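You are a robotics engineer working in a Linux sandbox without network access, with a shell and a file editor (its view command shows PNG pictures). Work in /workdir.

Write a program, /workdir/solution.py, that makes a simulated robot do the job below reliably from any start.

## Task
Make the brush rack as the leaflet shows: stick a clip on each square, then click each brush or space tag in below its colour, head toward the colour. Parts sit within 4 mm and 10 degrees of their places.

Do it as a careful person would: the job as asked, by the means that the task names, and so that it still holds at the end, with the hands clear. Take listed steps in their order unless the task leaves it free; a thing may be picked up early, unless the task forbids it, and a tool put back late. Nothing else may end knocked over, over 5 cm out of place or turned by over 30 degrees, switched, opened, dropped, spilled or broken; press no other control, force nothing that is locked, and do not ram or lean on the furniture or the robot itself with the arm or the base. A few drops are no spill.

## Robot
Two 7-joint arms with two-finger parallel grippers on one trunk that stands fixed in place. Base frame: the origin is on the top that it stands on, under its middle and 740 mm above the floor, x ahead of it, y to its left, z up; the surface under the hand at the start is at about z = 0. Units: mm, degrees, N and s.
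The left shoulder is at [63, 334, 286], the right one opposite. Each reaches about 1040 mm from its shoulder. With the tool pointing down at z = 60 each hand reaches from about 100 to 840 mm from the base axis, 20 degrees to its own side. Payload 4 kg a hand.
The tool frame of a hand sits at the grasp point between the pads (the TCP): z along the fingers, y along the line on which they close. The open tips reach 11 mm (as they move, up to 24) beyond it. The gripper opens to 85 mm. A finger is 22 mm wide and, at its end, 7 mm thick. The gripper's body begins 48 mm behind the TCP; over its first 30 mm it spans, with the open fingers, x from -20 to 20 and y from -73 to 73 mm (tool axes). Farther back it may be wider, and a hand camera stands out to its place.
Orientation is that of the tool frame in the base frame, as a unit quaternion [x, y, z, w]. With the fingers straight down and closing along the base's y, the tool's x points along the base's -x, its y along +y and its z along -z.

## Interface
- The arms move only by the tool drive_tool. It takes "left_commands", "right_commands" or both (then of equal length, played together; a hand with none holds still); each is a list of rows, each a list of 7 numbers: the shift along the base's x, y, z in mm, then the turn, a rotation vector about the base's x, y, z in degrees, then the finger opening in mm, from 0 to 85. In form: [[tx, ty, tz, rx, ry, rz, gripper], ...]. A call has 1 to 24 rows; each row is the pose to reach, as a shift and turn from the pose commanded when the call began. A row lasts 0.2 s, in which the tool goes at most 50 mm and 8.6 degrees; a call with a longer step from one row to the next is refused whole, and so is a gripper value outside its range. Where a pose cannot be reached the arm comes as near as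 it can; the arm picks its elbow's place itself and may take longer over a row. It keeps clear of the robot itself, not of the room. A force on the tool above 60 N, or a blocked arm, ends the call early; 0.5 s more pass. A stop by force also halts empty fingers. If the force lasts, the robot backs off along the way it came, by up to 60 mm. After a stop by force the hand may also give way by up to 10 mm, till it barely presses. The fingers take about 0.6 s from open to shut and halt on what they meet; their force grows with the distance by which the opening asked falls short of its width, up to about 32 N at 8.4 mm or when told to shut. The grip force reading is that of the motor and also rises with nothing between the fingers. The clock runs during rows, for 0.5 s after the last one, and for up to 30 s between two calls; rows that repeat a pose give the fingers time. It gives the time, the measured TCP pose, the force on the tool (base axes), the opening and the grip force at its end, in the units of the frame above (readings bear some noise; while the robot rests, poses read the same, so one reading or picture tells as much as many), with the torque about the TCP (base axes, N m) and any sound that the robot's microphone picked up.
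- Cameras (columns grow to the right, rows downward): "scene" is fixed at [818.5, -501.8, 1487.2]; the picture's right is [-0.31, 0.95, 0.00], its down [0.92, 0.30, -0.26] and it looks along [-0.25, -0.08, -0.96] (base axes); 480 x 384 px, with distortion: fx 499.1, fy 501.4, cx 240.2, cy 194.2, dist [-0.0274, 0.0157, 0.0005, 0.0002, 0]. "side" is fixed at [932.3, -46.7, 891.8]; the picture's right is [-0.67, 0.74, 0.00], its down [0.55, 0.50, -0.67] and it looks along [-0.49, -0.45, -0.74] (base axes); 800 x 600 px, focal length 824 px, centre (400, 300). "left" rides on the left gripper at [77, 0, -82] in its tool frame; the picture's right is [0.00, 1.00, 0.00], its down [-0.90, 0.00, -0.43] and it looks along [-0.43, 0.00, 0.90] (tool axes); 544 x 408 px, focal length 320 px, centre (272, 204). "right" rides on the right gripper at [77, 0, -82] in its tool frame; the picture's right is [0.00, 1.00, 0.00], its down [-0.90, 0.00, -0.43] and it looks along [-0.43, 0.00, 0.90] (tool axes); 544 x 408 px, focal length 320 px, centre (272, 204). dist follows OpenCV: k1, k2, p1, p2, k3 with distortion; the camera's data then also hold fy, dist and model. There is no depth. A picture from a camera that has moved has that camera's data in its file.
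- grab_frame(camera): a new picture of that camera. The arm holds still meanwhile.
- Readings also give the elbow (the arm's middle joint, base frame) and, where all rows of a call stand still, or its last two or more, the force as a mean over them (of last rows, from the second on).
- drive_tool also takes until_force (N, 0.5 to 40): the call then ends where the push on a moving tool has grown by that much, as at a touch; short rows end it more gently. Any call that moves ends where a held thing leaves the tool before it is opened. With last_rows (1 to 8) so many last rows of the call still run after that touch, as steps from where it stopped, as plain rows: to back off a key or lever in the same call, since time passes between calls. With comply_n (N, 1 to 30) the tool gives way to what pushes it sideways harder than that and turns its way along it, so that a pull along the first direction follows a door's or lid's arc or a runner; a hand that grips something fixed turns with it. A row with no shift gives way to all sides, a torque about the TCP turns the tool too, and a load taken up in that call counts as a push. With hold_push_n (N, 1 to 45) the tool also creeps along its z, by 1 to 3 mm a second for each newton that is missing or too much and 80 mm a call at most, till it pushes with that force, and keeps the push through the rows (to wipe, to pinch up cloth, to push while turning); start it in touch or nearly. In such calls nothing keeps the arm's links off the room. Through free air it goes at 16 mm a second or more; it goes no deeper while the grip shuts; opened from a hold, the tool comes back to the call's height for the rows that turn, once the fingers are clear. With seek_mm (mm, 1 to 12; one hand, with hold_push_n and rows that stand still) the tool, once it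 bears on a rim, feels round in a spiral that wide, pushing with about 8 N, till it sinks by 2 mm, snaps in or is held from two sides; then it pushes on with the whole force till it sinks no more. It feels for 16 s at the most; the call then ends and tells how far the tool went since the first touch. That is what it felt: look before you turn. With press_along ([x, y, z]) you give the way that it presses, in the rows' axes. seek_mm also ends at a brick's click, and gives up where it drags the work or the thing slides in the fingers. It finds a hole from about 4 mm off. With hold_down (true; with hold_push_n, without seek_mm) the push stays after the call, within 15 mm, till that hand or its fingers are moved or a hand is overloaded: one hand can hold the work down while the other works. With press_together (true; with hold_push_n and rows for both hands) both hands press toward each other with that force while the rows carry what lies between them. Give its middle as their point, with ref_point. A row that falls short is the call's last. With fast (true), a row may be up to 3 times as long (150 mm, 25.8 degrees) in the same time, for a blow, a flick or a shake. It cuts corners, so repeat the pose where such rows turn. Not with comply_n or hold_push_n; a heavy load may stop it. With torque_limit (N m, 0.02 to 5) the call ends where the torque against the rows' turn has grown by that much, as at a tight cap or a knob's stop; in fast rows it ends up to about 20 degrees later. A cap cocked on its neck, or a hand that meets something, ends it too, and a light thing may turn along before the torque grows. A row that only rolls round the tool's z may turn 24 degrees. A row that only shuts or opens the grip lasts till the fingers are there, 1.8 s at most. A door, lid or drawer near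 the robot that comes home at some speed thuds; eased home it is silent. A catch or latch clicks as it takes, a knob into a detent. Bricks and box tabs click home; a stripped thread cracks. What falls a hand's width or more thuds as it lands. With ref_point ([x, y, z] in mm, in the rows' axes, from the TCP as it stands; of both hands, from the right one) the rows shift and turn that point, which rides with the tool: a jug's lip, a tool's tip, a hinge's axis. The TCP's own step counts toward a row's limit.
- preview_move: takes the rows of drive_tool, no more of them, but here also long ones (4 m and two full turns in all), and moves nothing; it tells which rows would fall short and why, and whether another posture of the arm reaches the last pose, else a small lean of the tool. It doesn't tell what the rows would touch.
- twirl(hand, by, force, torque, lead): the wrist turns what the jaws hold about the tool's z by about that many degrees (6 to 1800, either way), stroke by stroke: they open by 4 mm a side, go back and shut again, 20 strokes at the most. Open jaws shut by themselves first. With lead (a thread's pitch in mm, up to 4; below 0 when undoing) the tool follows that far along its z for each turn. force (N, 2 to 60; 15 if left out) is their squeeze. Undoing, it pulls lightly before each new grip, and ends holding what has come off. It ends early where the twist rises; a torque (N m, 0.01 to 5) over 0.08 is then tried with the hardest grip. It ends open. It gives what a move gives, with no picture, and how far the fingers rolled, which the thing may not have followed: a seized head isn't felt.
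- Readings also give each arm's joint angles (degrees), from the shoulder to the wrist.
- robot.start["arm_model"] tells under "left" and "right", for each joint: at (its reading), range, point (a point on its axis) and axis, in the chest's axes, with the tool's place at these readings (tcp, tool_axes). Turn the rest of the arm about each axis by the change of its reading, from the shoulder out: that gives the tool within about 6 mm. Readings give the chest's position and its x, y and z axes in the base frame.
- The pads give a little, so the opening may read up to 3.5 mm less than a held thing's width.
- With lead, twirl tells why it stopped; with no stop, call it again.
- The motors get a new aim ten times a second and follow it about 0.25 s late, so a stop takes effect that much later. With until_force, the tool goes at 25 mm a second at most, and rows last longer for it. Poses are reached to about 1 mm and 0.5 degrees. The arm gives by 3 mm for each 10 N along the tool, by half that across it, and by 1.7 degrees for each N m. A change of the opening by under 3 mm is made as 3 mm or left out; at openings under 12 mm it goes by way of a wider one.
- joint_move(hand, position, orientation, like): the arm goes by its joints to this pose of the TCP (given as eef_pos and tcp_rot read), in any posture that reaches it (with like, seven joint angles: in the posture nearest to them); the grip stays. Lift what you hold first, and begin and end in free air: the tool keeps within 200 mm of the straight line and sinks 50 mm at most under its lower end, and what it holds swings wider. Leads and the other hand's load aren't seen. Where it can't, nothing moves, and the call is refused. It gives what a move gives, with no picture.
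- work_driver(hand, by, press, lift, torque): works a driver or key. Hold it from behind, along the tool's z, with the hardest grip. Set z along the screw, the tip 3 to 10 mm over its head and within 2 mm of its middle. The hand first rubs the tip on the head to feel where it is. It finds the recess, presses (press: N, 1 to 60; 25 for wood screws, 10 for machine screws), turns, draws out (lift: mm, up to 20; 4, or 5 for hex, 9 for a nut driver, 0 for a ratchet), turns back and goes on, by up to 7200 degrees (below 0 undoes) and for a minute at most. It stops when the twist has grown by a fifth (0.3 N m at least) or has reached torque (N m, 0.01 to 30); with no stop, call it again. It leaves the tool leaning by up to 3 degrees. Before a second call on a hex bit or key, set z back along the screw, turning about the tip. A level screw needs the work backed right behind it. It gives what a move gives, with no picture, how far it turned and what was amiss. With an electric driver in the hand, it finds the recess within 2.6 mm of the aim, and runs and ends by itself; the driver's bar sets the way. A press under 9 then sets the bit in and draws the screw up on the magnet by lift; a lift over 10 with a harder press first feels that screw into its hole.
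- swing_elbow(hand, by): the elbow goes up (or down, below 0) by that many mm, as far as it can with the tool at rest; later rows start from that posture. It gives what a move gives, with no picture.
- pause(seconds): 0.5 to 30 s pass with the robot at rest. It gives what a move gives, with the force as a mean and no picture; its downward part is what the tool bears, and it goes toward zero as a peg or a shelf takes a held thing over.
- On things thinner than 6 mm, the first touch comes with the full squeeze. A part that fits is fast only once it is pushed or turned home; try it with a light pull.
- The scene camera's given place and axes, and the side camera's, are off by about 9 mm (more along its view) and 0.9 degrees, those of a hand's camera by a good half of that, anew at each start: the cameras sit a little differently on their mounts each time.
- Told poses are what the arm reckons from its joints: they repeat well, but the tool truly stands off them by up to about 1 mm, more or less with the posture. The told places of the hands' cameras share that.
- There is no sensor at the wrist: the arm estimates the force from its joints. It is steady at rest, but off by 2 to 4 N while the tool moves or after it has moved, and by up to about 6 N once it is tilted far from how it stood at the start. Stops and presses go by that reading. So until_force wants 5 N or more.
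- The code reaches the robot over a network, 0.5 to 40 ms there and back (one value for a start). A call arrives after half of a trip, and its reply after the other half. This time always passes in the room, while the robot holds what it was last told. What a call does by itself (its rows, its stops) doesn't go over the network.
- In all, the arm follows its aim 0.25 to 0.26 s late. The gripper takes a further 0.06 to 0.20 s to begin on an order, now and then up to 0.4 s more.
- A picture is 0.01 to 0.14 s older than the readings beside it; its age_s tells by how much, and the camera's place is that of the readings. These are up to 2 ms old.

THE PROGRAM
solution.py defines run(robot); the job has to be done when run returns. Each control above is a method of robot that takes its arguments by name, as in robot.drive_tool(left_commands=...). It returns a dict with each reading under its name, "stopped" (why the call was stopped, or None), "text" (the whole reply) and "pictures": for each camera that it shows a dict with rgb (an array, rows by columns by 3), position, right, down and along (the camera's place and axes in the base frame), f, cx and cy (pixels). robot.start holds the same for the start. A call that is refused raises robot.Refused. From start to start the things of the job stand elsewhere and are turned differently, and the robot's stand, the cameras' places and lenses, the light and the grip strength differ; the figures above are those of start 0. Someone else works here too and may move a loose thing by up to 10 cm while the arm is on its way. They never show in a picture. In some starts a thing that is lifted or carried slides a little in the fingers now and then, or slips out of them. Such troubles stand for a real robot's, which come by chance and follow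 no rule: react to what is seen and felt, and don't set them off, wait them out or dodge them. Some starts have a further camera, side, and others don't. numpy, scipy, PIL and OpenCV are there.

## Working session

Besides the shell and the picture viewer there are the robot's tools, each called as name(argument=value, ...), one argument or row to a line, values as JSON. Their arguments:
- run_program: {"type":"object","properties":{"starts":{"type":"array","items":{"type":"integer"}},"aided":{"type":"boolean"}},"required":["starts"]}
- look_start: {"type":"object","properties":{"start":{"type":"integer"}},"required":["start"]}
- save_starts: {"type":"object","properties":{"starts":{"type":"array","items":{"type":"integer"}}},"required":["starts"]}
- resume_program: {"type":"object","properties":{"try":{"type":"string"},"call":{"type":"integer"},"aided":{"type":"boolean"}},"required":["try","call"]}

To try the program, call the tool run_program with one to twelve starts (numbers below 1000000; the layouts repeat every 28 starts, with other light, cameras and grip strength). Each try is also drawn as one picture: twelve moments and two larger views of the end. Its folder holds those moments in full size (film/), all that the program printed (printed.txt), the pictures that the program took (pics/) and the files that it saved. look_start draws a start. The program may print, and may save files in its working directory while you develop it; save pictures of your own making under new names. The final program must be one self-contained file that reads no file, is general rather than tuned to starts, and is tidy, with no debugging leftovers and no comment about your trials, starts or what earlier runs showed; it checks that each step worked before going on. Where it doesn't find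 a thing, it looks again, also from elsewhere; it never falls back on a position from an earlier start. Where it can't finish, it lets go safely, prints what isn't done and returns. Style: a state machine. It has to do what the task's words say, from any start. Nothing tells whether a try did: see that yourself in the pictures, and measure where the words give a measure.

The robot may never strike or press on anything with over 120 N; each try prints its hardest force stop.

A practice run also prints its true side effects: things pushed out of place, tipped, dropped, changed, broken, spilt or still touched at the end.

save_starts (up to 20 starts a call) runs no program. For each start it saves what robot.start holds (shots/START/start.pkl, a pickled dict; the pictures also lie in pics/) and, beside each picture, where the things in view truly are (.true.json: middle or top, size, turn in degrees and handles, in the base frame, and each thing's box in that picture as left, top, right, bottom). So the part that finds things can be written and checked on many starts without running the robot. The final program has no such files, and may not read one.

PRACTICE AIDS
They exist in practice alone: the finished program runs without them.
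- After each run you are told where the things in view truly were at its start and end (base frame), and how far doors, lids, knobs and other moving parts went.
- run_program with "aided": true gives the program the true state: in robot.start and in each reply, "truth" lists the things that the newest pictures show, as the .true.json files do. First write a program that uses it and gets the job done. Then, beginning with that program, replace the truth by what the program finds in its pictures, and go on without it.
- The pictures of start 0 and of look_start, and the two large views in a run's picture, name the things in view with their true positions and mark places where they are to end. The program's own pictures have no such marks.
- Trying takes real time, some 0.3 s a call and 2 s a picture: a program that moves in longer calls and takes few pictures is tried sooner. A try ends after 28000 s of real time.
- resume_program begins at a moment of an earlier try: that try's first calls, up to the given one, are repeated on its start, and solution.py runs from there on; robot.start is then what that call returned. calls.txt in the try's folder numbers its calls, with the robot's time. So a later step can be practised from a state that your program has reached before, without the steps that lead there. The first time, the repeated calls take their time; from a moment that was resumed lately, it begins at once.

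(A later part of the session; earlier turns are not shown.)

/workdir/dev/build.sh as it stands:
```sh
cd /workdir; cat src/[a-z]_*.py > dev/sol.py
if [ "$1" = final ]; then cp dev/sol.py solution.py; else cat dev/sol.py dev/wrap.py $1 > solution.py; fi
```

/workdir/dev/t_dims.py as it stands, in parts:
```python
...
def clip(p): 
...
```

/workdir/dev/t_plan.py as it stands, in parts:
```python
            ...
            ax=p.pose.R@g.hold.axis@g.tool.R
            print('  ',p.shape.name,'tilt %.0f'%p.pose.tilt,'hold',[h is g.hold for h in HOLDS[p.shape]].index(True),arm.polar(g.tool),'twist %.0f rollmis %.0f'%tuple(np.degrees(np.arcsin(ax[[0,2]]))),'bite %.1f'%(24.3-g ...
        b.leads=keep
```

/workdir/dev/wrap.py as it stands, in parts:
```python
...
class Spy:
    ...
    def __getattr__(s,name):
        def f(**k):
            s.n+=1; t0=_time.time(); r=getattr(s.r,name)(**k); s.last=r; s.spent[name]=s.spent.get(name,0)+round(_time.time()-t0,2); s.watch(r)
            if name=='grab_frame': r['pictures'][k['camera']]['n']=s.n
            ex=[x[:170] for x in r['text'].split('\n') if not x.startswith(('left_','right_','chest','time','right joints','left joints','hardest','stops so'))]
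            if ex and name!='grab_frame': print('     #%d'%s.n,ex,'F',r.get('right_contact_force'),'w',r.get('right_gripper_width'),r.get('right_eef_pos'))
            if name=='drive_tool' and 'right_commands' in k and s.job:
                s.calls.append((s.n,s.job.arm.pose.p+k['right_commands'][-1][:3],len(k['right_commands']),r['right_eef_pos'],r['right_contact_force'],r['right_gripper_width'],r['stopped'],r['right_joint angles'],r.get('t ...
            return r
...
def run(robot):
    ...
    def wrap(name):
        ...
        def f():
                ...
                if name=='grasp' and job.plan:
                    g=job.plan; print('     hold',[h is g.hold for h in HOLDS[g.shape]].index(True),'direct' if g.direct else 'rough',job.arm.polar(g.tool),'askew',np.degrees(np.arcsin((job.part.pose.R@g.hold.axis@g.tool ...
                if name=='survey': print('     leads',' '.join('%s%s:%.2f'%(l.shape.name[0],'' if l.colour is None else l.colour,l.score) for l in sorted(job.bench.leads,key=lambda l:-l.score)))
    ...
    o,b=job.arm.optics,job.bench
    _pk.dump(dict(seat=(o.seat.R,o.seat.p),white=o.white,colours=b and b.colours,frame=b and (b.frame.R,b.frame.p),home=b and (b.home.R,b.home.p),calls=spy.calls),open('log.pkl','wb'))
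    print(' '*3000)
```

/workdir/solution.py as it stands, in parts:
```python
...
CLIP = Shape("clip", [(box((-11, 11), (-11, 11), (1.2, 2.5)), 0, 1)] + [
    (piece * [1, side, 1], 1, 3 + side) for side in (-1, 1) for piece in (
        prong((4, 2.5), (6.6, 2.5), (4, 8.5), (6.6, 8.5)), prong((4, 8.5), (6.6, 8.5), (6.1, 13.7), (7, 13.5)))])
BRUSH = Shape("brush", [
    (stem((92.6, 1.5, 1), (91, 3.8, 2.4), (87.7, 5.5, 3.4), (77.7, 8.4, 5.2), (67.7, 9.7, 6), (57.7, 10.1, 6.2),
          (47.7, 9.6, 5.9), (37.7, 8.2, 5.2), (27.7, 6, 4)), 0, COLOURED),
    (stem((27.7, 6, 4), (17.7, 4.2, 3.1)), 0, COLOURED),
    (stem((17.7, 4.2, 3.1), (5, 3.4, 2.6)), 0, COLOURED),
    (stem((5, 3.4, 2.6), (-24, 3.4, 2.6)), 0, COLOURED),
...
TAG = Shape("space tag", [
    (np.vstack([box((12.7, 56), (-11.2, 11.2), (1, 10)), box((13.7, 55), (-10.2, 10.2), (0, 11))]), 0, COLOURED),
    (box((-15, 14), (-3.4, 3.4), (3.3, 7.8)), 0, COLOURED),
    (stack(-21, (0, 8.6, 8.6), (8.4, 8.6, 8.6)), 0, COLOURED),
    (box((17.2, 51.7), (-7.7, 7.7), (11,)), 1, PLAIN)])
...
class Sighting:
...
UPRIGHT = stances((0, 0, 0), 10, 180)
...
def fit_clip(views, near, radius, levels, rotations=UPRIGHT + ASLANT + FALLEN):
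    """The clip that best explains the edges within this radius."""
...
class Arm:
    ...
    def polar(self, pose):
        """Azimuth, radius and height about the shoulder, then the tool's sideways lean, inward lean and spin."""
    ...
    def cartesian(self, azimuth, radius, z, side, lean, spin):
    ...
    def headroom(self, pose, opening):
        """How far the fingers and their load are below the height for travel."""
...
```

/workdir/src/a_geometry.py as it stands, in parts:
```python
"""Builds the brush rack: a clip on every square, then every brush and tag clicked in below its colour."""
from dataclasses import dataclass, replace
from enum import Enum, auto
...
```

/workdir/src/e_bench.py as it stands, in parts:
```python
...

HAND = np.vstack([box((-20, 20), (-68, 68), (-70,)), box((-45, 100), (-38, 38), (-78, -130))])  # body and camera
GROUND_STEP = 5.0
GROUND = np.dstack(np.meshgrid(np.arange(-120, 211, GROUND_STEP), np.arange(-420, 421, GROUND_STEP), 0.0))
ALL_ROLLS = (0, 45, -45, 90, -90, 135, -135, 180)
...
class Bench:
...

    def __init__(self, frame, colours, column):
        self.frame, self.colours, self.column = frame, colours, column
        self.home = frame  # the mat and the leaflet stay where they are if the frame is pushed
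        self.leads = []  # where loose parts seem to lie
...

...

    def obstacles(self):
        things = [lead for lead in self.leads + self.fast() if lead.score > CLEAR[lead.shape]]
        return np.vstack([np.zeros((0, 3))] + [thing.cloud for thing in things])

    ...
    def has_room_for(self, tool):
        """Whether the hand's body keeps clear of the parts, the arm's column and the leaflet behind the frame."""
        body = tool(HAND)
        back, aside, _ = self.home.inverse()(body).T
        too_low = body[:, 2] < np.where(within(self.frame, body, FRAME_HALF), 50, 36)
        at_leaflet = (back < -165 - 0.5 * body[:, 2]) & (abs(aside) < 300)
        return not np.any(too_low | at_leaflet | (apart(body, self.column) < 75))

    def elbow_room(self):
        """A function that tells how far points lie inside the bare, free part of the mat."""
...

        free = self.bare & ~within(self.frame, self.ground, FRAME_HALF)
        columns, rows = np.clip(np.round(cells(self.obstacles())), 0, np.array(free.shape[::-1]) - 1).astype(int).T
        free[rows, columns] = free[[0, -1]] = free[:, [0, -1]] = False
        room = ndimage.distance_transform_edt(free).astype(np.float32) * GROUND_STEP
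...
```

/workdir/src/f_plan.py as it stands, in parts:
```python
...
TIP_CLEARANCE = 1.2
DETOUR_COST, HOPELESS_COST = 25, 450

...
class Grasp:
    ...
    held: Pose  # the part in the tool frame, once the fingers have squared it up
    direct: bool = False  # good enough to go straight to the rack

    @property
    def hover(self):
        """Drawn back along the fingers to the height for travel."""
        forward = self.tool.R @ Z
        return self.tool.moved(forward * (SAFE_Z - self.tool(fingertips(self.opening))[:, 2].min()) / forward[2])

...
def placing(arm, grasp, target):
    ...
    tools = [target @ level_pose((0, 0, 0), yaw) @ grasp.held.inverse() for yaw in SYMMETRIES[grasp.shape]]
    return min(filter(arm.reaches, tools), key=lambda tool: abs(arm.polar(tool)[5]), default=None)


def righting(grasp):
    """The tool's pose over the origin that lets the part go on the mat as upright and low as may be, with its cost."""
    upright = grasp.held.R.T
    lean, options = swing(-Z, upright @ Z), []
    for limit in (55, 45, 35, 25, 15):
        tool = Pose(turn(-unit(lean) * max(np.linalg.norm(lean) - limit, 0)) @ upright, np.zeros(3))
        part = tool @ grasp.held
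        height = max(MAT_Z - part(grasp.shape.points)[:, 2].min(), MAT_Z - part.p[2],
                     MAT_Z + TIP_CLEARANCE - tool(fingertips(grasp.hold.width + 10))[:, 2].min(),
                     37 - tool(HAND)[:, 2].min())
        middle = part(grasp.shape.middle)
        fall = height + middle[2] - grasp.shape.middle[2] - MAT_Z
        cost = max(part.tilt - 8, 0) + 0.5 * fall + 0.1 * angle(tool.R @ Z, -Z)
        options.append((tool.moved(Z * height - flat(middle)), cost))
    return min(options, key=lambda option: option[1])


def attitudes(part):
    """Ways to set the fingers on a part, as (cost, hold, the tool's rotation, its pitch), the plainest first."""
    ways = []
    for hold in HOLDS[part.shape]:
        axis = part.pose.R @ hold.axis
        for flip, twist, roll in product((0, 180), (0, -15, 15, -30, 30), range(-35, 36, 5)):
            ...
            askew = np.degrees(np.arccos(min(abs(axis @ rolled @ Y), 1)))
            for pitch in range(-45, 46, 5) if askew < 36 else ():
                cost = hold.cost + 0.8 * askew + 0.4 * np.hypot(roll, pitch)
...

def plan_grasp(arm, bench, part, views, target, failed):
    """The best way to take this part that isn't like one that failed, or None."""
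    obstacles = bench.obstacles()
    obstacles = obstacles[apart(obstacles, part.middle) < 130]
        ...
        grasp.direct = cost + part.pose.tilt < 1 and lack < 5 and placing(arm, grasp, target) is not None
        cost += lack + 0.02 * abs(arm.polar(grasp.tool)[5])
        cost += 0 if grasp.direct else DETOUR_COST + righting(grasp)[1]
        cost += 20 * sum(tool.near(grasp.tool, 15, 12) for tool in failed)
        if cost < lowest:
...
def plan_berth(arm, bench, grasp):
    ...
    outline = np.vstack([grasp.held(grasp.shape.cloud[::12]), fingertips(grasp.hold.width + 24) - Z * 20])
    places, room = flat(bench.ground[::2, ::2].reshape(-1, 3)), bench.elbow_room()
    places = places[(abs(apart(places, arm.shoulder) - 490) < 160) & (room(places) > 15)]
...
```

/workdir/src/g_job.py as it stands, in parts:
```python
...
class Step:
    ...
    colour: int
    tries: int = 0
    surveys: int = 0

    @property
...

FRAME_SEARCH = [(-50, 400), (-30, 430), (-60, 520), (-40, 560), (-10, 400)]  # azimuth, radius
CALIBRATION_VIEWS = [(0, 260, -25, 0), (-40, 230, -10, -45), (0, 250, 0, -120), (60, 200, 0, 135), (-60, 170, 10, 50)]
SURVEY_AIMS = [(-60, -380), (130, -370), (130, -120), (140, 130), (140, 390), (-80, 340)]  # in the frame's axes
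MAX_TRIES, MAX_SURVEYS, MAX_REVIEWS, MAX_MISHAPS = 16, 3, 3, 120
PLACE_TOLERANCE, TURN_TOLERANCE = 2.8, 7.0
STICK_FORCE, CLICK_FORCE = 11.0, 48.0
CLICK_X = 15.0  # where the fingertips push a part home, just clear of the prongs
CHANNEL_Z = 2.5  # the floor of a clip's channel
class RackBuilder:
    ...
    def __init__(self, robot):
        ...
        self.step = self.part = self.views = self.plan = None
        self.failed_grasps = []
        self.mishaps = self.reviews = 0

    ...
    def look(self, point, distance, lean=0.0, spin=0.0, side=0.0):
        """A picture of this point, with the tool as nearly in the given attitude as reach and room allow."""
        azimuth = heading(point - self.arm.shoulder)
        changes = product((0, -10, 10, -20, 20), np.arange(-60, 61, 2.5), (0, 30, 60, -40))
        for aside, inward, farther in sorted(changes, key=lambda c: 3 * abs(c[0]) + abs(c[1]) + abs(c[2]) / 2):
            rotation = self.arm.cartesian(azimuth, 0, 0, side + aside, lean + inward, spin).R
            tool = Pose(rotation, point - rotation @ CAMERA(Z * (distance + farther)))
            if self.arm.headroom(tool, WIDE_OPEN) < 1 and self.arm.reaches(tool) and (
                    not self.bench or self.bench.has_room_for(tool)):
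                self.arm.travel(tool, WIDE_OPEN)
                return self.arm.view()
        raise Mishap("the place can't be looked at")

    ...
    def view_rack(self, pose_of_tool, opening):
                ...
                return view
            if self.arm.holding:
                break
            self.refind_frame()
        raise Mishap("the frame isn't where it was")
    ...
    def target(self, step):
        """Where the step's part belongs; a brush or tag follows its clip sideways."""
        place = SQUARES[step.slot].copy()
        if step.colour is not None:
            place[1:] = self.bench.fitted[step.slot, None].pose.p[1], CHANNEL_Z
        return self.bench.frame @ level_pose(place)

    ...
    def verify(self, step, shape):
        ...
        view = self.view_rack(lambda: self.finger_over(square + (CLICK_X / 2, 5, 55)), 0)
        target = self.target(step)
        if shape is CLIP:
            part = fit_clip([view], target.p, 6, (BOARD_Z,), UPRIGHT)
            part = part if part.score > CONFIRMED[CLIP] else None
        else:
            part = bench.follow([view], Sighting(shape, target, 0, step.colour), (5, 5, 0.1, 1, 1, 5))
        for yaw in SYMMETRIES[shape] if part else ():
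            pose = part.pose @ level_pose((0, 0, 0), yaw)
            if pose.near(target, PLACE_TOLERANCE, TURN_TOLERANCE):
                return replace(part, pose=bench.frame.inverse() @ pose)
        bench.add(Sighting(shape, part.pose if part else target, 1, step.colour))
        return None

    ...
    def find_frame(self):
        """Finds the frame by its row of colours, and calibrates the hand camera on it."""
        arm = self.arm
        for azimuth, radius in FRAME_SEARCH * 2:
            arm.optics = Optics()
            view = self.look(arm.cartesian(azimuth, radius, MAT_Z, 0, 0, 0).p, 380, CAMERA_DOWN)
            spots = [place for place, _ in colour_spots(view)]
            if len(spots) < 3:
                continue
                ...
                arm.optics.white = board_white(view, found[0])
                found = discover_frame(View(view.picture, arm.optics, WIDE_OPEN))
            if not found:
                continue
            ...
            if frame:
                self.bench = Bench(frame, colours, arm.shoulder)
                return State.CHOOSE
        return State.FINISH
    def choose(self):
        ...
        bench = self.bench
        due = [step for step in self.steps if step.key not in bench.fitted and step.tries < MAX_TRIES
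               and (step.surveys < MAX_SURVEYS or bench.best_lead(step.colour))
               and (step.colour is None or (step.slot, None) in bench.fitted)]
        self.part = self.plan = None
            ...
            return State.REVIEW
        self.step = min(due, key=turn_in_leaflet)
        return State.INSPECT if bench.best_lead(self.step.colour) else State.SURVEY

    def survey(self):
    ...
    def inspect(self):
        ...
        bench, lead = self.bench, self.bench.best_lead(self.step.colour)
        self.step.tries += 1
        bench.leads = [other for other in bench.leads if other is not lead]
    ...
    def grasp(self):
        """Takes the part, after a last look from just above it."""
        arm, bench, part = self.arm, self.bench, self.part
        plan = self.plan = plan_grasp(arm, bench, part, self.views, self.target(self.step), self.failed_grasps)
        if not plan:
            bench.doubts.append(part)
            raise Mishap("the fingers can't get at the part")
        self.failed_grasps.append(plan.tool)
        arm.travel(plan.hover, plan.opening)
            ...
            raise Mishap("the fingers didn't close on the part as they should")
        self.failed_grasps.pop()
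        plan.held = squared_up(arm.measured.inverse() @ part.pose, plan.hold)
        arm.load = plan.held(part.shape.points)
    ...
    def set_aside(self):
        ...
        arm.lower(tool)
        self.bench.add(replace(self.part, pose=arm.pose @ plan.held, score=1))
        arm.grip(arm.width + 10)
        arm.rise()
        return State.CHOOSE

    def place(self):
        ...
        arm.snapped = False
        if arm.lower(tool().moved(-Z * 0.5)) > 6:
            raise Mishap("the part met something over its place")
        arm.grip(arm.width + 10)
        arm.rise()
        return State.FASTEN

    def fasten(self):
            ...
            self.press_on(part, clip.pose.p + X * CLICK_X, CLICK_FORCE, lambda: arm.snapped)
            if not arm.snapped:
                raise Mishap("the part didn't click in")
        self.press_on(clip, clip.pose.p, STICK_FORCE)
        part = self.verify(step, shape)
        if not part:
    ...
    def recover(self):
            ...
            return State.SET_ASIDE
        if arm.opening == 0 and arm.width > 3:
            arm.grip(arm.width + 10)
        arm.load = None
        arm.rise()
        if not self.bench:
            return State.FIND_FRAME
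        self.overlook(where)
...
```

```bash
cd /workdir; cp -r src src_v1; cat > src/d_arm.py <<'E'


# ---------------------------------------------------------------- the arm

DOWN = turn(X * 180)  # fingers straight down, the camera on the side toward +x
CAMERA_DOWN = -25.5  # the lean at which the camera looks straight down
SAFE_Z = 60.0  # the hand and its load travel above this
WIDE_OPEN = 85.0
ROW_SHIFT, ROW_TURN, ROWS_A_CALL = 42.0, 8.0, 24
TOUCH_FORCE = 7.0
PRESS_STEP = 2.0
JOINT_RANGES = np.array([(-130, 80), (-60, 100), (0, 0), (17, 141), (-80, 80), (12, 110), (-160, 160)])
HAND = np.vstack([box((-20, 20), np.linspace(-68, 68, 5), (-70,)),
                  box(np.linspace(-45, 100, 4), (-38, 38), (-78, -130))])  # its body and camera, in the tool frame


class Mishap(Exception):
    """A step didn't go as it should."""


def fingertips(opening):
    outer = opening / 2 + 7
    return box((-11, 0, 11), (-outer, 7 - outer, outer - 7, outer), (tip_depth(opening),))


def line(start, goal, pace):
    """Poses on the straight way to the goal, at most this far apart."""
    shift, rotation = goal.p - start.p, turn_vector(goal.R @ start.R.T)
    count = 1 + int(max(np.linalg.norm(shift) / pace, np.linalg.norm(rotation) / ROW_TURN))
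    return [start.moved(shift * i / count, rotation * i / count) for i in range(1, count + 1)]


class Arm:
    """The right arm with its gripper and camera. It keeps track of the pose that is commanded."""

    def __init__(self, robot):
        self.robot, self.reply, self.optics = robot, robot.start, Optics()
        model = robot.start["arm_model"]["right"]
        chest = Pose(np.array(robot.start["chest axes"], float).T, np.array(robot.start["chest position"], float))
        joints = chest([*model["point"], model["tcp"]])
        self.shoulder = flat(joints[0]) + Z * joints[1][2]
        self.upper_arm, self.forearm, self.hand = np.linalg.norm(np.diff(joints[1::2], axis=0), axis=1)
        self.pose, self.opening = self.measured, WIDE_OPEN
        self.load = None  # the points of a held part, in the tool frame
        self.snapped = False  # whether a clip was heard to snap
        self.leaflet = None
        self.caution = 0.0  # more room that is kept from the leaflet once the arm has touched something
        self.missed = []  # poses that the arm was sent to in vain

    @property
    def measured(self):
        rotation = Rotation.from_quat(self.reply["right_tcp_rot"]).as_matrix()
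        return Pose(rotation, np.array(self.reply["right_eef_pos"], float))

    @property
    def width(self):
        return self.reply["right_gripper_width"]

    @property
    def holding(self):
        return self.load is not None and self.width > 3

    # ---- planning

    def attitude(self, point, side, lean, spin):
        """The tool's rotation over this point, by its lean to the side and inward and its spin."""
        return turn(Z * heading(point - self.shoulder)) @ turn((side, lean, 0)) @ turn(Z * spin) @ DOWN

    def posture(self, pose):
        """The joint angles that give this pose with the elbow up."""
        wrist = pose(-Z * self.hand) - self.shoulder
        upper, fore, far = self.upper_arm, self.forearm, np.linalg.norm(wrist)
        bent = np.arccos(np.clip((far ** 2 - upper ** 2 - fore ** 2) / (2 * upper * fore), -1, 1))
        lowered = angle(wrist, Z) - heading((upper + fore * np.cos(bent), fore * np.sin(bent)))
        hand = (turn(Z * heading(wrist)) @ turn(Y * (lowered + np.degrees(bent)))).T @ pose.R
        return np.array([heading(wrist), lowered, 0, np.degrees(bent),
                         -heading(hand @ Z), angle(hand @ Z, Z), heading(Z @ hand)])

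    def limbs(self, joints):
        """The poses of upper arm, forearm and tool in this posture; the z of each runs along it."""
        upper = Pose(turn(Z * joints[0]) @ turn(Y * joints[1]), self.shoulder)
        fore = upper @ Pose(turn(Y * joints[3]), Z * self.upper_arm)
        hand = fore @ Pose(turn(-Z * joints[4]) @ turn(Y * joints[5]), Z * self.forearm)
        return upper, fore, hand @ level_pose(Z * self.hand, 180 - joints[6])

    def leaflet_room(self, joints):
        """How much room to spare there is between the arm in this posture and the leaflet."""
        upper, fore, tool = self.limbs(joints)
        along = np.linspace(0, 1, 22)[:, None] * Z
        cores = [(upper(along * self.upper_arm - Y * 20), 51), (fore(along * self.forearm), 70),
                 (tool(along * (130 - self.hand) - Z * 130), 65), (tool(HAND), 18)]
        return min(leaflet_distance(self.leaflet, points).min() - radius for points, radius in cores)

    def reaches(self, pose):
        """Whether the joints stay well within their ranges, and the arm clear of its column and the leaflet."""
        joints = self.posture(pose)
        return (np.array_equal(joints, np.clip(joints, *JOINT_RANGES.T))
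                and apart(pose(-Z * self.hand), self.shoulder) > 130 and apart(pose(HAND), self.shoulder).min() > 75
                and (not self.leaflet or self.leaflet_room(joints) > self.caution)
                and not any(pose.near(other, 25, 12) for other in self.missed))

    def lift(self, pose, opening):
        """How far the hand and its load in this pose are below the height for travel."""
        points = [fingertips(opening)] if self.load is None else [fingertips(self.width), self.load]
        return max(SAFE_Z - pose(np.vstack([HAND, *points]))[:, 2].min(), 0)

    def lifted(self, pose):
        return pose.moved(Z * self.lift(pose, self.opening))

    def way(self, start, goal, depth=4):
        """Poses up to the goal between which the joints can run evenly, with the hand neither sagging nor straying."""
        swept = [self.limbs(joints)[2] for joints in np.linspace(self.posture(start), self.posture(goal), 7)[1:-1]]
        stray = flat(swept[2].p - (start.p + goal.p) / 2)
        fine = np.linalg.norm(stray) < 35 and all(self.lift(p, self.opening) < 5 and self.reaches(p) for p in swept)
        for height, share in product(range(20, 200, 30), (1, 0.5, 0)) if depth and not fine else ():
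            via = self.lifted(swept[2]).moved(Z * height - stray * share)
            if self.reaches(via):
                return self.way(start, via, depth - 1) + self.way(via, goal, depth - 1)
        return [goal]

    # ---- moving

    def arrived(self, reply, goal):
        """Takes in the reply to a move; tells whether the move got to its goal."""
        self.reply, text = reply, reply["text"]
        self.snapped |= any("heard" in row and "snap" in row for row in text.splitlines())
        if "leant on" in text:
            self.caution = 10.0
        cut_short = reply["stopped"] or "out of reach" in text
        self.pose = self.measured if cut_short else goal
        if self.load is not None and not self.holding:
            raise Mishap("the part slipped out of the fingers")
        return not cut_short

    def drive(self, path, **options):
        """Follows these poses, a row each; tells whether it got to the last."""
        for first in range(0, len(path), ROWS_A_CALL):
            poses = path[first:first + ROWS_A_CALL]
            rows = [[*(pose.p - self.pose.p), *turn_vector(pose.R @ self.pose.R.T), self.opening] for pose in poses]
            if not self.arrived(self.robot.drive_tool(right_commands=np.array(rows).tolist(), **options), poses[-1]):
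                return False
        return True

    def rise(self, opening=0):
        """Straight up, gently at first, to the height for travel with the present opening or this one."""
        for _ in range(3):
            height = max(self.lift(self.pose, self.opening), self.lift(self.pose, opening))
            if height < 1.5:
                return
            clear = self.pose.moved(Z * np.clip(height - 15, 0, 14))
            self.drive(line(self.pose, clear, 5) + line(clear, self.pose.moved(Z * height), 25))

    def travel(self, goal, opening):
        """Goes to this pose, or to above it if it lies lower than is safe."""
        self.rise(opening)
        if opening != self.opening:
            self.grip(opening)
        for pose in self.way(self.pose, self.lifted(goal)):
            try:
                reply = self.robot.joint_move(hand="right", position=pose.p.tolist(), like=self.posture(pose).tolist(),
                                              orientation=Rotation.from_matrix(pose.R).as_quat().tolist())
            except self.robot.Refused:
                reply = None
            if not reply or not self.arrived(reply, pose):
                self.missed.append(pose)
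                raise Mishap("the arm didn't get where it was sent")

    def lower(self, goal):
        """Goes straight to this pose, slowly at last, unless it touches something; gives the way that is left."""
        slow = goal.moved(unit(self.pose.p - goal.p) * min(14, np.linalg.norm(self.pose.p - goal.p)))
        self.drive(line(self.pose, slow, 5) + line(slow, goal, 1.8), until_force=TOUCH_FORCE)
        return np.linalg.norm(self.pose.p - goal.p)

    def grip(self, opening):
        if opening > 0:
            self.load = None
        self.opening = opening
        self.drive([self.pose] * 2)

    def let_go(self):
        self.grip(self.width + 10)
        self.rise()

    def press(self, force, enough=lambda: False):
        """Pushes down from just over a thing, a little at a time; tells whether the force was reached."""
        unloaded = self.reply["right_contact_force"][2]
        for _ in range(int((8 + 0.6 * force) / PRESS_STEP)):
            self.drive([self.pose.moved(-Z * PRESS_STEP)])
            if enough() or self.reply["right_contact_force"][2] - unloaded > force:
                return True
        return False

    def view(self):
        return View(self.robot.grab_frame(camera="right")["pictures"]["right"], self.optics, self.width)
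E
cat >> src/b_vision.py <<'E'


# ---------------------------------------------------------------- the leaflet

# It stands behind the frame and leans back. Its origin is the middle of its foot, y runs along that and z up its face.
LEAFLET_HALF_WIDTH, LEAFLET_HEIGHT, LEAFLET_DEPTH, LEAFLET_LEAN = 210.0, 297.0, 100.0, 25.0


def find_leaflet(views, frame):
    """The pose at which the leaflet's white stands out best against the table."""
    foot = box((0,), np.linspace(-0.95, 0.95, 15) * LEAFLET_HALF_WIDTH, (0,))
    sides = box((0,), (-LEAFLET_HALF_WIDTH, LEAFLET_HALF_WIDTH), np.linspace(10, 130, 6))
    edge, inward = np.vstack([foot, sides]), np.vstack([np.tile(Z, (len(foot), 1)), -unit(sides * Y)])
    places, tries = flat(frame(box(np.arange(-290, -125, 4), np.arange(-200, 201, 5), (0,)))), []
    for yaw in range(-25, 26):
        rotation, scores = frame.R @ turn(Z * yaw) @ turn(-Y * LEAFLET_LEAN), 0
        for view in views:
            inner, outer = (view.project(((edge + step * inward) @ rotation.T)[:, None] + places) for step in (6, -6))
            contrast = np.clip(sample(view.saturation, outer) - 2 * sample(view.saturation, inner), 0, 0.15)
            scores = scores + (contrast * sample(view.clear, inner) * sample(view.clear, outer)).sum(0)
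        tries.append((scores.max(), Pose(rotation, places[scores.argmax()])))
    return max(tries, key=lambda t: t[0])[1]


def leaflet_distance(leaflet, points):
    local = leaflet.inverse()(points)
    inside = np.clip(local, (-LEAFLET_DEPTH, -LEAFLET_HALF_WIDTH, 0), (0, LEAFLET_HALF_WIDTH, LEAFLET_HEIGHT))
    return np.linalg.norm(local - inside, axis=-1)
E
python - <<'E'
import re
def sub(f,a,b):
    s=open(f).read(); assert s.count(a)==1,(f,a,s.count(a)); open(f,'w').write(s.replace(a,b))
e,f,g='src/e_bench.py','src/f_plan.py','src/g_job.py'
sub(e,"HAND = np.vstack([box((-20, 20), (-68, 68), (-70,)), box((-45, 100), (-38, 38), (-78, -130))])  # body and camera\n","")
sub(e,"""    def __init__(self, frame, colours, column):
        self.frame, self.colours, self.column = frame, colours, column
        self.home = frame  # the mat and the leaflet stay where they are if the frame is pushed""","""    def __init__(self, frame, colours):
        self.frame, self.colours = frame, colours
        self.home = frame  # the mat stays where it is if the frame is pushed""")
sub(e,'''        """Whether the hand's body keeps clear of the parts, the arm's column and the leaflet behind the frame."""
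        body = tool(HAND)
        back, aside, _ = self.home.inverse()(body).T
        too_low = body[:, 2] < np.where(within(self.frame, body, FRAME_HALF), 50, 36)
        at_leaflet = (back < -165 - 0.5 * body[:, 2]) & (abs(aside) < 300)
        return not np.any(too_low | at_leaflet | (apart(body, self.column) < 75))
''','''        """Whether the hand's body stays above the parts on the mat and the rack."""
        body = tool(HAND)
        return np.all(body[:, 2] >= BODY_CLEARANCE + np.where(within(self.frame, body, FRAME_HALF), RIM_Z, MAT_Z))
''')
sub(e,"GROUND_STEP = 5.0\n","BODY_CLEARANCE = 28.0\nGROUND_STEP = 5.0\n")
sub(e,"""    def obstacles(self):
        things = [lead for lead in self.leads + self.fast() if lead.score > CLEAR[lead.shape]]""","""    def obstacles(self, scores):
        things = [lead for lead in self.leads + self.fast() if lead.score > scores[lead.shape]]""")
sub(e,"""        free = self.bare & ~within(self.frame, self.ground, FRAME_HALF)
        columns, rows = np.clip(np.round(cells(self.obstacles())), 0, np.array(free.shape[::-1]) - 1).astype(int).T
""","""        free = ndimage.binary_closing(self.bare, np.ones((9, 9))) & ~within(self.frame, self.ground, FRAME_HALF)
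        columns, rows = np.clip(cells(self.obstacles(LIKELY)) + 0.5, 0, np.array(free.shape[::-1]) - 1).astype(int).T
""")
sub(e,"def elbow_room","def free_room")
sub(f,"bench.elbow_room()","bench.free_room()")
sub(f,"bench.obstacles()","bench.obstacles(CLEAR)")
sub(f,"abs(arm.polar(tool)[5])","abs(arm.posture(tool)[6])")
sub(f,"abs(arm.polar(grasp.tool)[5])","abs(arm.posture(grasp.tool)[6])")
s=open(f).read(); a=s.index("def righting(grasp):"); b=s.index("def attitudes(part):")
s=s[:a]+'''def righting(grasp):
    """The tool's pose over the origin that lets the part go on the mat as upright and low as may be, with its cost."""
    upright = grasp.held.R.T
    lean, roll = swing(-Z, upright @ Z), heading((-upright[2, 2], upright[1, 2]))
    rotations = [turn(-unit(lean) * max(np.linalg.norm(lean) - limit, 0)) @ upright for limit in RELEASE_LEANS]
    rotations += [turn(X * (np.clip(roll, -limit, limit) - roll)) @ upright for limit in RELEASE_LEANS]
    options = []
    for rotation in rotations:
        tool = Pose(rotation, np.zeros(3))
        part, leaning = tool @ grasp.held, angle(rotation @ Z, -Z)
        height = MAT_Z - min(part(grasp.shape.points)[:, 2].min(), part.p[2],
                             tool(fingertips(grasp.hold.width + 10))[:, 2].min() - TIP_CLEARANCE,
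                             tool(HAND)[:, 2].min() - BODY_CLEARANCE - 1)
        middle = part(grasp.shape.middle)
        fall = height + middle[2] - grasp.shape.middle[2] - MAT_Z
        cost = max(part.tilt - 8, 0) + 0.5 * fall + 1.5 * max(fall - 8, 0) + 0.1 * leaning
        if leaning < max(RELEASE_LEANS) + 1:
            options.append((tool.moved(Z * height - flat(middle)), cost))
    return min(options, key=lambda option: option[1])


'''+s[b:]
open(f,'w').write(s)
sub(f,"DETOUR_COST, HOPELESS_COST","RELEASE_LEANS = (55, 45, 35, 25, 15)\nDETOUR_COST, HOPELESS_COST")
sub(f,"for pitch in range(-45, 46, 5)","for pitch in range(-55, 56, 5)")
sub(f,"""    direct: bool = False  # good enough to go straight to the rack
""","""    direct: bool = False  # good enough to go straight to the rack

    def resembles(self, other):
        \"\"\"Whether both take a part that lies the same way up in the same way.\"\"\"
        return (self.hold is other.hold and self.held.near(other.held, 12, 20)
                and angle(Z @ self.tool.R, Z @ other.tool.R) < 20)
""")
sub(f,'''def plan_grasp(arm, bench, part, views, target, failed):
    """The best way to take this part that isn't like one that failed, or None."""''','''def plan_grasp(arm, bench, part, views, target, fruitless):
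    """The best way to take this part that isn't like the fruitless ones, or None."""''')
sub(f,"cost += 20 * sum(tool.near(grasp.tool, 15, 12) for tool in failed)","cost += 20 * sum(map(grasp.resembles, fruitless))")

sub(g,"""    tries: int = 0
    surveys: int = 0
""","""    looks: int = 0
    surveys: int = 0
    grasps: int = 0
    fruitless: list = field(default_factory=list)  # the grasps that didn't bring the part to the rack
    clicked: bool = False
""")
sub('src/a_geometry.py',"import dataclass, replace","import dataclass, field, replace")
sub(g,"""FRAME_SEARCH = [(-50, 400), (-30, 430), (-60, 520), (-40, 560), (-10, 400)]  # azimuth, radius
""","""FRAME_SEARCH = [(260, -305), (370, -215), (260, -450), (430, -360), (395, -70)]  # from the shoulder
REST = (370, -260, -35)  # from the shoulder
""")
sub(g,"""MAX_TRIES, MAX_SURVEYS, MAX_REVIEWS, MAX_MISHAPS = 16, 3, 3, 120
PLACE_TOLERANCE, TURN_TOLERANCE = 2.8, 7.0
STICK_FORCE, CLICK_FORCE = 11.0, 48.0
""","""MAX_LOOKS, MAX_SURVEYS, MAX_GRASPS, MAX_REVIEWS, MAX_MISHAPS = 45, 3, 16, 3, 120
PLACE_TOLERANCE, TURN_TOLERANCE = {CLIP: 2.6, BRUSH: 3.3, TAG: 3.3}, 7.0
TACK_FORCE, STICK_FORCE, CLICK_FORCE = 5.0, 26.0, 46.0
""")
sub(g,"        self.failed_grasps = []\n","")
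sub(g,'''        azimuth = heading(point - self.arm.shoulder)
''','''        arm = self.arm
        opening = 0 if arm.holding else WIDE_OPEN
''')
sub(g,'''            rotation = self.arm.cartesian(azimuth, 0, 0, side + aside, lean + inward, spin).R
            tool = Pose(rotation, point - rotation @ CAMERA(Z * (distance + farther)))
            if self.arm.headroom(tool, WIDE_OPEN) < 1 and self.arm.reaches(tool) and (
                    not self.bench or self.bench.has_room_for(tool)):
                self.arm.travel(tool, WIDE_OPEN)
                return self.arm.view()
''','''            rotation = arm.attitude(point, side + aside, lean + inward, spin)
            tool = Pose(rotation, point - rotation @ CAMERA(Z * (distance + farther)))
            if arm.lift(tool, opening) < 1 and arm.reaches(tool):
                arm.travel(tool, opening)
                return arm.view()
''')
sub(g,"""            if self.arm.holding:
                break
""","")
sub(g,'''        """Where the step's part belongs; a brush or tag follows its clip sideways."""
        place = SQUARES[step.slot].copy()
        if step.colour is not None:
            place[1:] = self.bench.fitted[step.slot, None].pose.p[1], CHANNEL_Z
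''','''        """Where the step's part is let go; a brush or tag that has yet to click in follows its clip sideways."""
        place = SQUARES[step.slot].copy()
        if step.colour is not None and not step.clicked:
            place[1:] = self.bench.fitted[step.slot, None].pose.p[1], CHANNEL_Z
''')
sub(g,'''        target = self.target(step)
        if shape is CLIP:
            part = fit_clip([view], target.p, 6, (BOARD_Z,), UPRIGHT)
            part = part if part.score > CONFIRMED[CLIP] else None
        else:
            part = bench.follow([view], Sighting(shape, target, 0, step.colour), (5, 5, 0.1, 1, 1, 5))
        for yaw in SYMMETRIES[shape] if part else ():
            pose = part.pose @ level_pose((0, 0, 0), yaw)
            if pose.near(target, PLACE_TOLERANCE, TURN_TOLERANCE):
                return replace(part, pose=bench.frame.inverse() @ pose)
        bench.add(Sighting(shape, part.pose if part else target, 1, step.colour))
''','''        due = Sighting(shape, bench.frame @ level_pose(square), 1, step.colour)
        if shape is CLIP:
            part = fit_clip([view], due.pose.p, 6, (BOARD_Z,), UPRIGHT)
            part = part if part.score > CONFIRMED[CLIP] else None
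        else:
            part = bench.follow([view], due, (5, 5, 0, 0, 0, 5))
        gauge = box((0, BRUSH.middle[0]), (0,), (0,))
        for yaw in SYMMETRIES[shape] if part else ():
            pose = part.pose @ level_pose((0, 0, 0), yaw)
            if (apart(pose(gauge), due.pose(gauge)).max() < PLACE_TOLERANCE[shape]
                    and pose.near(due.pose, np.inf, TURN_TOLERANCE)):
                return replace(part, pose=bench.frame.inverse() @ pose)
        bench.add(replace(part or due, score=1))
''')
sub(g,"""        for azimuth, radius in FRAME_SEARCH * 2:
            arm.optics = Optics()
            view = self.look(arm.cartesian(azimuth, radius, MAT_Z, 0, 0, 0).p, 380, CAMERA_DOWN)
            spots = [place for place, _ in colour_spots(view)]
""","""        for aim in FRAME_SEARCH * 2:
            arm.optics = Optics()
            wide = self.look(flat(arm.shoulder) + (*aim, MAT_Z), 380, CAMERA_DOWN)
            spots = [place for place, _ in colour_spots(wide)]
""")
sub(g,"""                found = discover_frame(View(view.picture, arm.optics, WIDE_OPEN))
""","""                wide, view = (View(tinted.picture, arm.optics, WIDE_OPEN) for tinted in (wide, view))
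                found = discover_frame(view)
""")
sub(g,"""                self.bench = Bench(frame, colours, arm.shoulder)
""","""                self.bench, arm.leaflet = Bench(frame, colours), find_leaflet([wide, view, *views], frame)
""")
sub(g,"""        due = [step for step in self.steps if step.key not in bench.fitted and step.tries < MAX_TRIES
""","""        due = [step for step in self.steps if step.key not in bench.fitted
               and step.looks < MAX_LOOKS and step.grasps < MAX_GRASPS
""")
sub(g,"""        self.step = min(due, key=turn_in_leaflet)
        return State.INSPECT if bench.best_lead(self.step.colour) else State.SURVEY
""","""        step = self.step = min(due, key=turn_in_leaflet)
        lead = bench.best_lead(step.colour)
        return State.INSPECT if lead and (step.surveys or lead.score > LIKELY[lead.shape]) else State.SURVEY
""")
sub(g,"self.step.tries += 1","self.step.looks += 1")
sub(g,"""        arm, bench, part = self.arm, self.bench, self.part
        plan = self.plan = plan_grasp(arm, bench, part, self.views, self.target(self.step), self.failed_grasps)
""","""        arm, bench, step, part = self.arm, self.bench, self.step, self.part
        step.grasps += 1
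        plan = self.plan = plan_grasp(arm, bench, part, self.views, self.target(step), step.fruitless)
""")
sub(g,"self.failed_grasps.append(plan.tool)","step.fruitless.append(plan)")
sub(g,"        self.failed_grasps.pop()\n","        if plan.direct:\n            step.fruitless.pop()\n")
sub(g,"""        self.bench.add(replace(self.part, pose=arm.pose @ plan.held, score=1))
        arm.grip(arm.width + 10)
        arm.rise()
""","""        self.bench.add(replace(self.part, pose=arm.pose @ plan.held, score=1))
        arm.let_go()
""")
sub(g,"""        if arm.lower(tool().moved(-Z * 0.5)) > 6:
            raise Mishap("the part met something over its place")
        arm.grip(arm.width + 10)
        arm.rise()
""","""        if arm.lower(tool().moved(Z * (1.5 if plan.shape is CLIP else -0.5))) > 6:
            raise Mishap("the part met something over its place")
        if plan.shape is CLIP:
            arm.press(TACK_FORCE)
        arm.let_go()
""")
sub(g,"""            if not arm.snapped:
                raise Mishap("the part didn't click in")
        self.press_on(clip, clip.pose.p, STICK_FORCE)
""","""        step.clicked |= arm.snapped
        self.press_on(clip, clip.pose.p, STICK_FORCE)
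        if shape is not CLIP and not step.clicked:
            raise Mishap("the part didn't click in")
""")
sub(g,"""        if arm.opening == 0 and arm.width > 3:
            arm.grip(arm.width + 10)
        arm.load = None
        arm.rise()
""","""        arm.load = None
        if arm.opening == 0 and arm.width > 3:
            arm.let_go()
""")
sub(g,"""                arm.grip(arm.width + 10)
            arm.load = None
            arm.travel(arm.cartesian(-35, 450, 250, 0, 0, 0), WIDE_OPEN)
""","""                arm.let_go()
            arm.load = None
            arm.travel(Pose(DOWN, arm.shoulder + REST), WIDE_OPEN)
""")
w='dev/wrap.py'
sub(w,"job.arm.polar(g.tool)","job.arm.posture(g.tool).round(),'room %.0f'%job.arm.leaflet_room(job.arm.posture(g.tool)),'lean %.0f'%angle(g.tool.R@Z,-Z)")
sub(w,"""            if name=='drive_tool' and 'right_commands' in k and s.job:
                s.calls.append((s.n,s.job.arm.pose.p+k['right_commands'][-1][:3],len(k['right_commands']),""","""            if (name=='joint_move' or name=='drive_tool' and 'right_commands' in k) and s.job:
                s.calls.append((s.n,np.array(k['position']) if 'position' in k else s.job.arm.pose.p+k['right_commands'][-1][:3],len(k.get('right_commands',[])),""")
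sub(w,"""            s.n+=1; t0=_time.time(); r=getattr(s.r,name)(**k); s.last=r;""","""            s.n+=1; t0=_time.time()
            try: r=getattr(s.r,name)(**k)
            except s.Refused as e: print('     #%d REFUSED'%s.n,name,e,k); raise
            s.last=r;""")
sub(w,"calls=spy.calls)","leaflet=job.arm.leaflet and (job.arm.leaflet.R,job.arm.leaflet.p),calls=spy.calls)")
E
cat > dev/e_collect.py <<'E'
_audit=lambda job,spy: None
def _choose(self):
    b=self.bench
    if not hasattr(self,'todo'):
        self.step=self.steps[0]; self.survey()
        self.todo=sorted([l for l in b.leads if l.colour is None],key=lambda l:-l.score)[:12]+[b.best_lead(c) for c in range(8) if b.best_lead(c)]
        self.todo.sort(key=lambda l:l.middle[1]); self.keep=list(b.leads)
    if not self.todo: return State.DONE
    l=self.todo.pop(); b.leads=[l]; self.step=Step(l.colour or 0,l.colour,clicked=True); self.overlook=lambda p:None
    self.inspect()
    if self.part:
        b.leads=[k for k in self.keep if k is not l and (k.colour is None or k.colour!=l.colour)]; t=_time.time()
        g=plan_grasp(self.arm,b,self.part,self.views,self.target(self.step),[])
        if not g: print('     PLAN NONE')
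        elif not g.direct: print('     PLAN hold',[h is g.hold for h in HOLDS[g.shape]].index(True),self.arm.posture(g.tool).round(),'room %.0f'%self.arm.leaflet_room(self.arm.posture(g.tool)),'lean %.0f'%angle(g.tool.R@Z,-Z),'askew',np.degrees(np.arcsin((self.part.pose.R@g.hold.axis@g.tool.R)[[0,2]])),'bite %.1f'%(24.3-g.held(g.hold.point)[2]),'-> tilt %.0f'%(righting(g)[0]@g.held).tilt,'berth',plan_berth(self.arm,b,g) is not None,'%.1fs'%(_time.time()-t))
    return State.CHOOSE
RackBuilder.choose=_choose
E
sh dev/build.sh dev/e_collect.py; python -c "import solution"; python -m pyflakes solution.py 2>/dev/null | head
```

```text
(no output)
```

run_program(
  starts=[4,21],
  aided=true,
)

```text
start 4: the program ran to its end; ended at 218 s after 114 calls; force stops 0; side effects: none; picture: runs/033_start4/film.png
truly, at the start (base frame, mm): beaded brush frame middle [432.0, -550.0, 15.0], turned 90.0 degrees; adhesive brush clip middle [565.0, -927.0, 15.0], turned -23.0 degrees; adhesive brush clip middle [599.0, -738.0, 15.0], turned 125.0 degrees; adhesive brush clip middle [639.0, -587.0, 15.0], turned -175.0 degrees; adhesive brush clip middle [619.0, -432.0, 15.0], turned -111.0 degrees; adhesive brush clip middle [601.0, -809.0, 15.0], turned 121.0 degrees; adhesive brush clip middle [652.0, -382.0, 12.0], turned -158.0 degrees; adhesive brush clip middle [660.0, -673.0, 11.0], turned 117.0 degrees; adhesive brush clip middle [635.0, -311.0, 15.0], turned 50.0 degrees; ink brush middle [415.0, -181.0, 20.0], turned 87.0 degrees; space tag middle [556.0, -262.0, 14.0], turned -104.0 degrees; ink brush middle [377.0, -848.0, 20.0], turned 94.0 degrees; ink brush middle [410.0, -301.0, 20.0], turned 88.0 degrees; space tag middle [614.0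, -877.0, 14.0], turned -97.0 degrees; ink brush middle [452.0, -991.0, 16.0], turned 29.0 degrees; ink brush middle [405.0, -239.0, 20.0], turned 92.0 degrees
truly, at the end (base frame, mm): beaded brush frame middle [432.0, -550.0, 15.0], turned 90.0 degrees; adhesive brush clip middle [565.0, -927.0, 15.0], turned -23.0 degrees; adhesive brush clip middle [599.0, -738.0, 15.0], turned 125.0 degrees; adhesive brush clip middle [639.0, -587.0, 15.0], turned -175.0 degrees; adhesive brush clip middle [619.0, -432.0, 15.0], turned -111.0 degrees; adhesive brush clip middle [601.0, -809.0, 15.0], turned 121.0 degrees; adhesive brush clip middle [652.0, -382.0, 12.0], turned -158.0 degrees; adhesive brush clip middle [660.0, -673.0, 11.0], turned 117.0 degrees; adhesive brush clip middle [635.0, -311.0, 15.0], turned 50.0 degrees; ink brush middle [415.0, -181.0, 20.0], turned 87.0 degrees; space tag middle [556.0, -262.0, 14.0], turned -104.0 degrees; ink brush middle [377.0, -848.0, 20.0], turned 94.0 degrees; ink brush middle [410.0, -301.0, 20.0], turned 88.0 degrees; space tag middle [614.0, -877.0, 14.0], turned -97.0 degrees; ink brush middle [452.0, -991.0, 16.0], turned 29.0 degrees; ink brush middle [405.0, -239.0, 20.0], turned 92.0 degrees

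start 21: the program ran to its end; ended at 249 s after 114 calls; force stops 0; side effects: none; picture: runs/033_start21/film.png
truly, at the start (base frame, mm): beaded brush frame middle [330.0, -651.0, 15.0], turned 91.0 degrees; adhesive brush clip middle [452.0, -902.0, 15.0], turned 89.0 degrees; adhesive brush clip middle [557.0, -662.0, 11.0], turned 164.0 degrees; adhesive brush clip middle [480.0, -521.0, 15.0], turned 123.0 degrees; adhesive brush clip middle [425.0, -415.0, 15.0], turned 150.0 degrees; adhesive brush clip middle [480.0, -843.0, 15.0], turned 163.0 degrees; adhesive brush clip middle [505.0, -425.0, 15.0], turned 143.0 degrees; adhesive brush clip middle [530.0, -588.0, 15.0], turned -16.0 degrees; adhesive brush clip middle [549.0, -437.0, 12.0], turned -21.0 degrees; ink brush middle [316.0, -287.0, 20.0], turned -80.0 degrees; space tag middle [463.0, -310.0, 14.0], turned 140.0 degrees; ink brush middle [384.0, -948.0, 20.0], turned -96.0 degrees; ink brush middle [305.0, -402.0, 20.0], turned 89.0 degrees; space tag middle [374.0, -1089.0, 11.0], turned 74.0 degrees; ink brush middle [200.0, -1095.0, 6.0], turned -139.0 degrees; ink brush middle [300.0, -341.0, 20.0], turned 93.0 degrees
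truly, at the end (base frame, mm): beaded brush frame middle [330.0, -651.0, 15.0], turned 91.0 degrees; adhesive brush clip middle [452.0, -902.0, 15.0], turned 89.0 degrees; adhesive brush clip middle [557.0, -662.0, 11.0], turned 164.0 degrees; adhesive brush clip middle [480.0, -521.0, 15.0], turned 123.0 degrees; adhesive brush clip middle [425.0, -415.0, 15.0], turned 150.0 degrees; adhesive brush clip middle [480.0, -843.0, 15.0], turned 163.0 degrees; adhesive brush clip middle [505.0, -425.0, 15.0], turned 143.0 degrees; adhesive brush clip middle [530.0, -588.0, 15.0], turned -16.0 degrees; adhesive brush clip middle [549.0, -437.0, 12.0], turned -21.0 degrees; ink brush middle [316.0, -287.0, 20.0], turned -80.0 degrees; space tag middle [463.0, -310.0, 14.0], turned 140.0 degrees; ink brush middle [384.0, -948.0, 20.0], turned -96.0 degrees; ink brush middle [305.0, -402.0, 20.0], turned 89.0 degrees; space tag middle [374.0, -1089.0, 11.0], turned 74.0 degrees; ink brush middle [200.0, -1095.0, 6.0], turned -139.0 degrees; ink brush middle [300.0, -341.0, 20.0], turned 93.0 degrees
```

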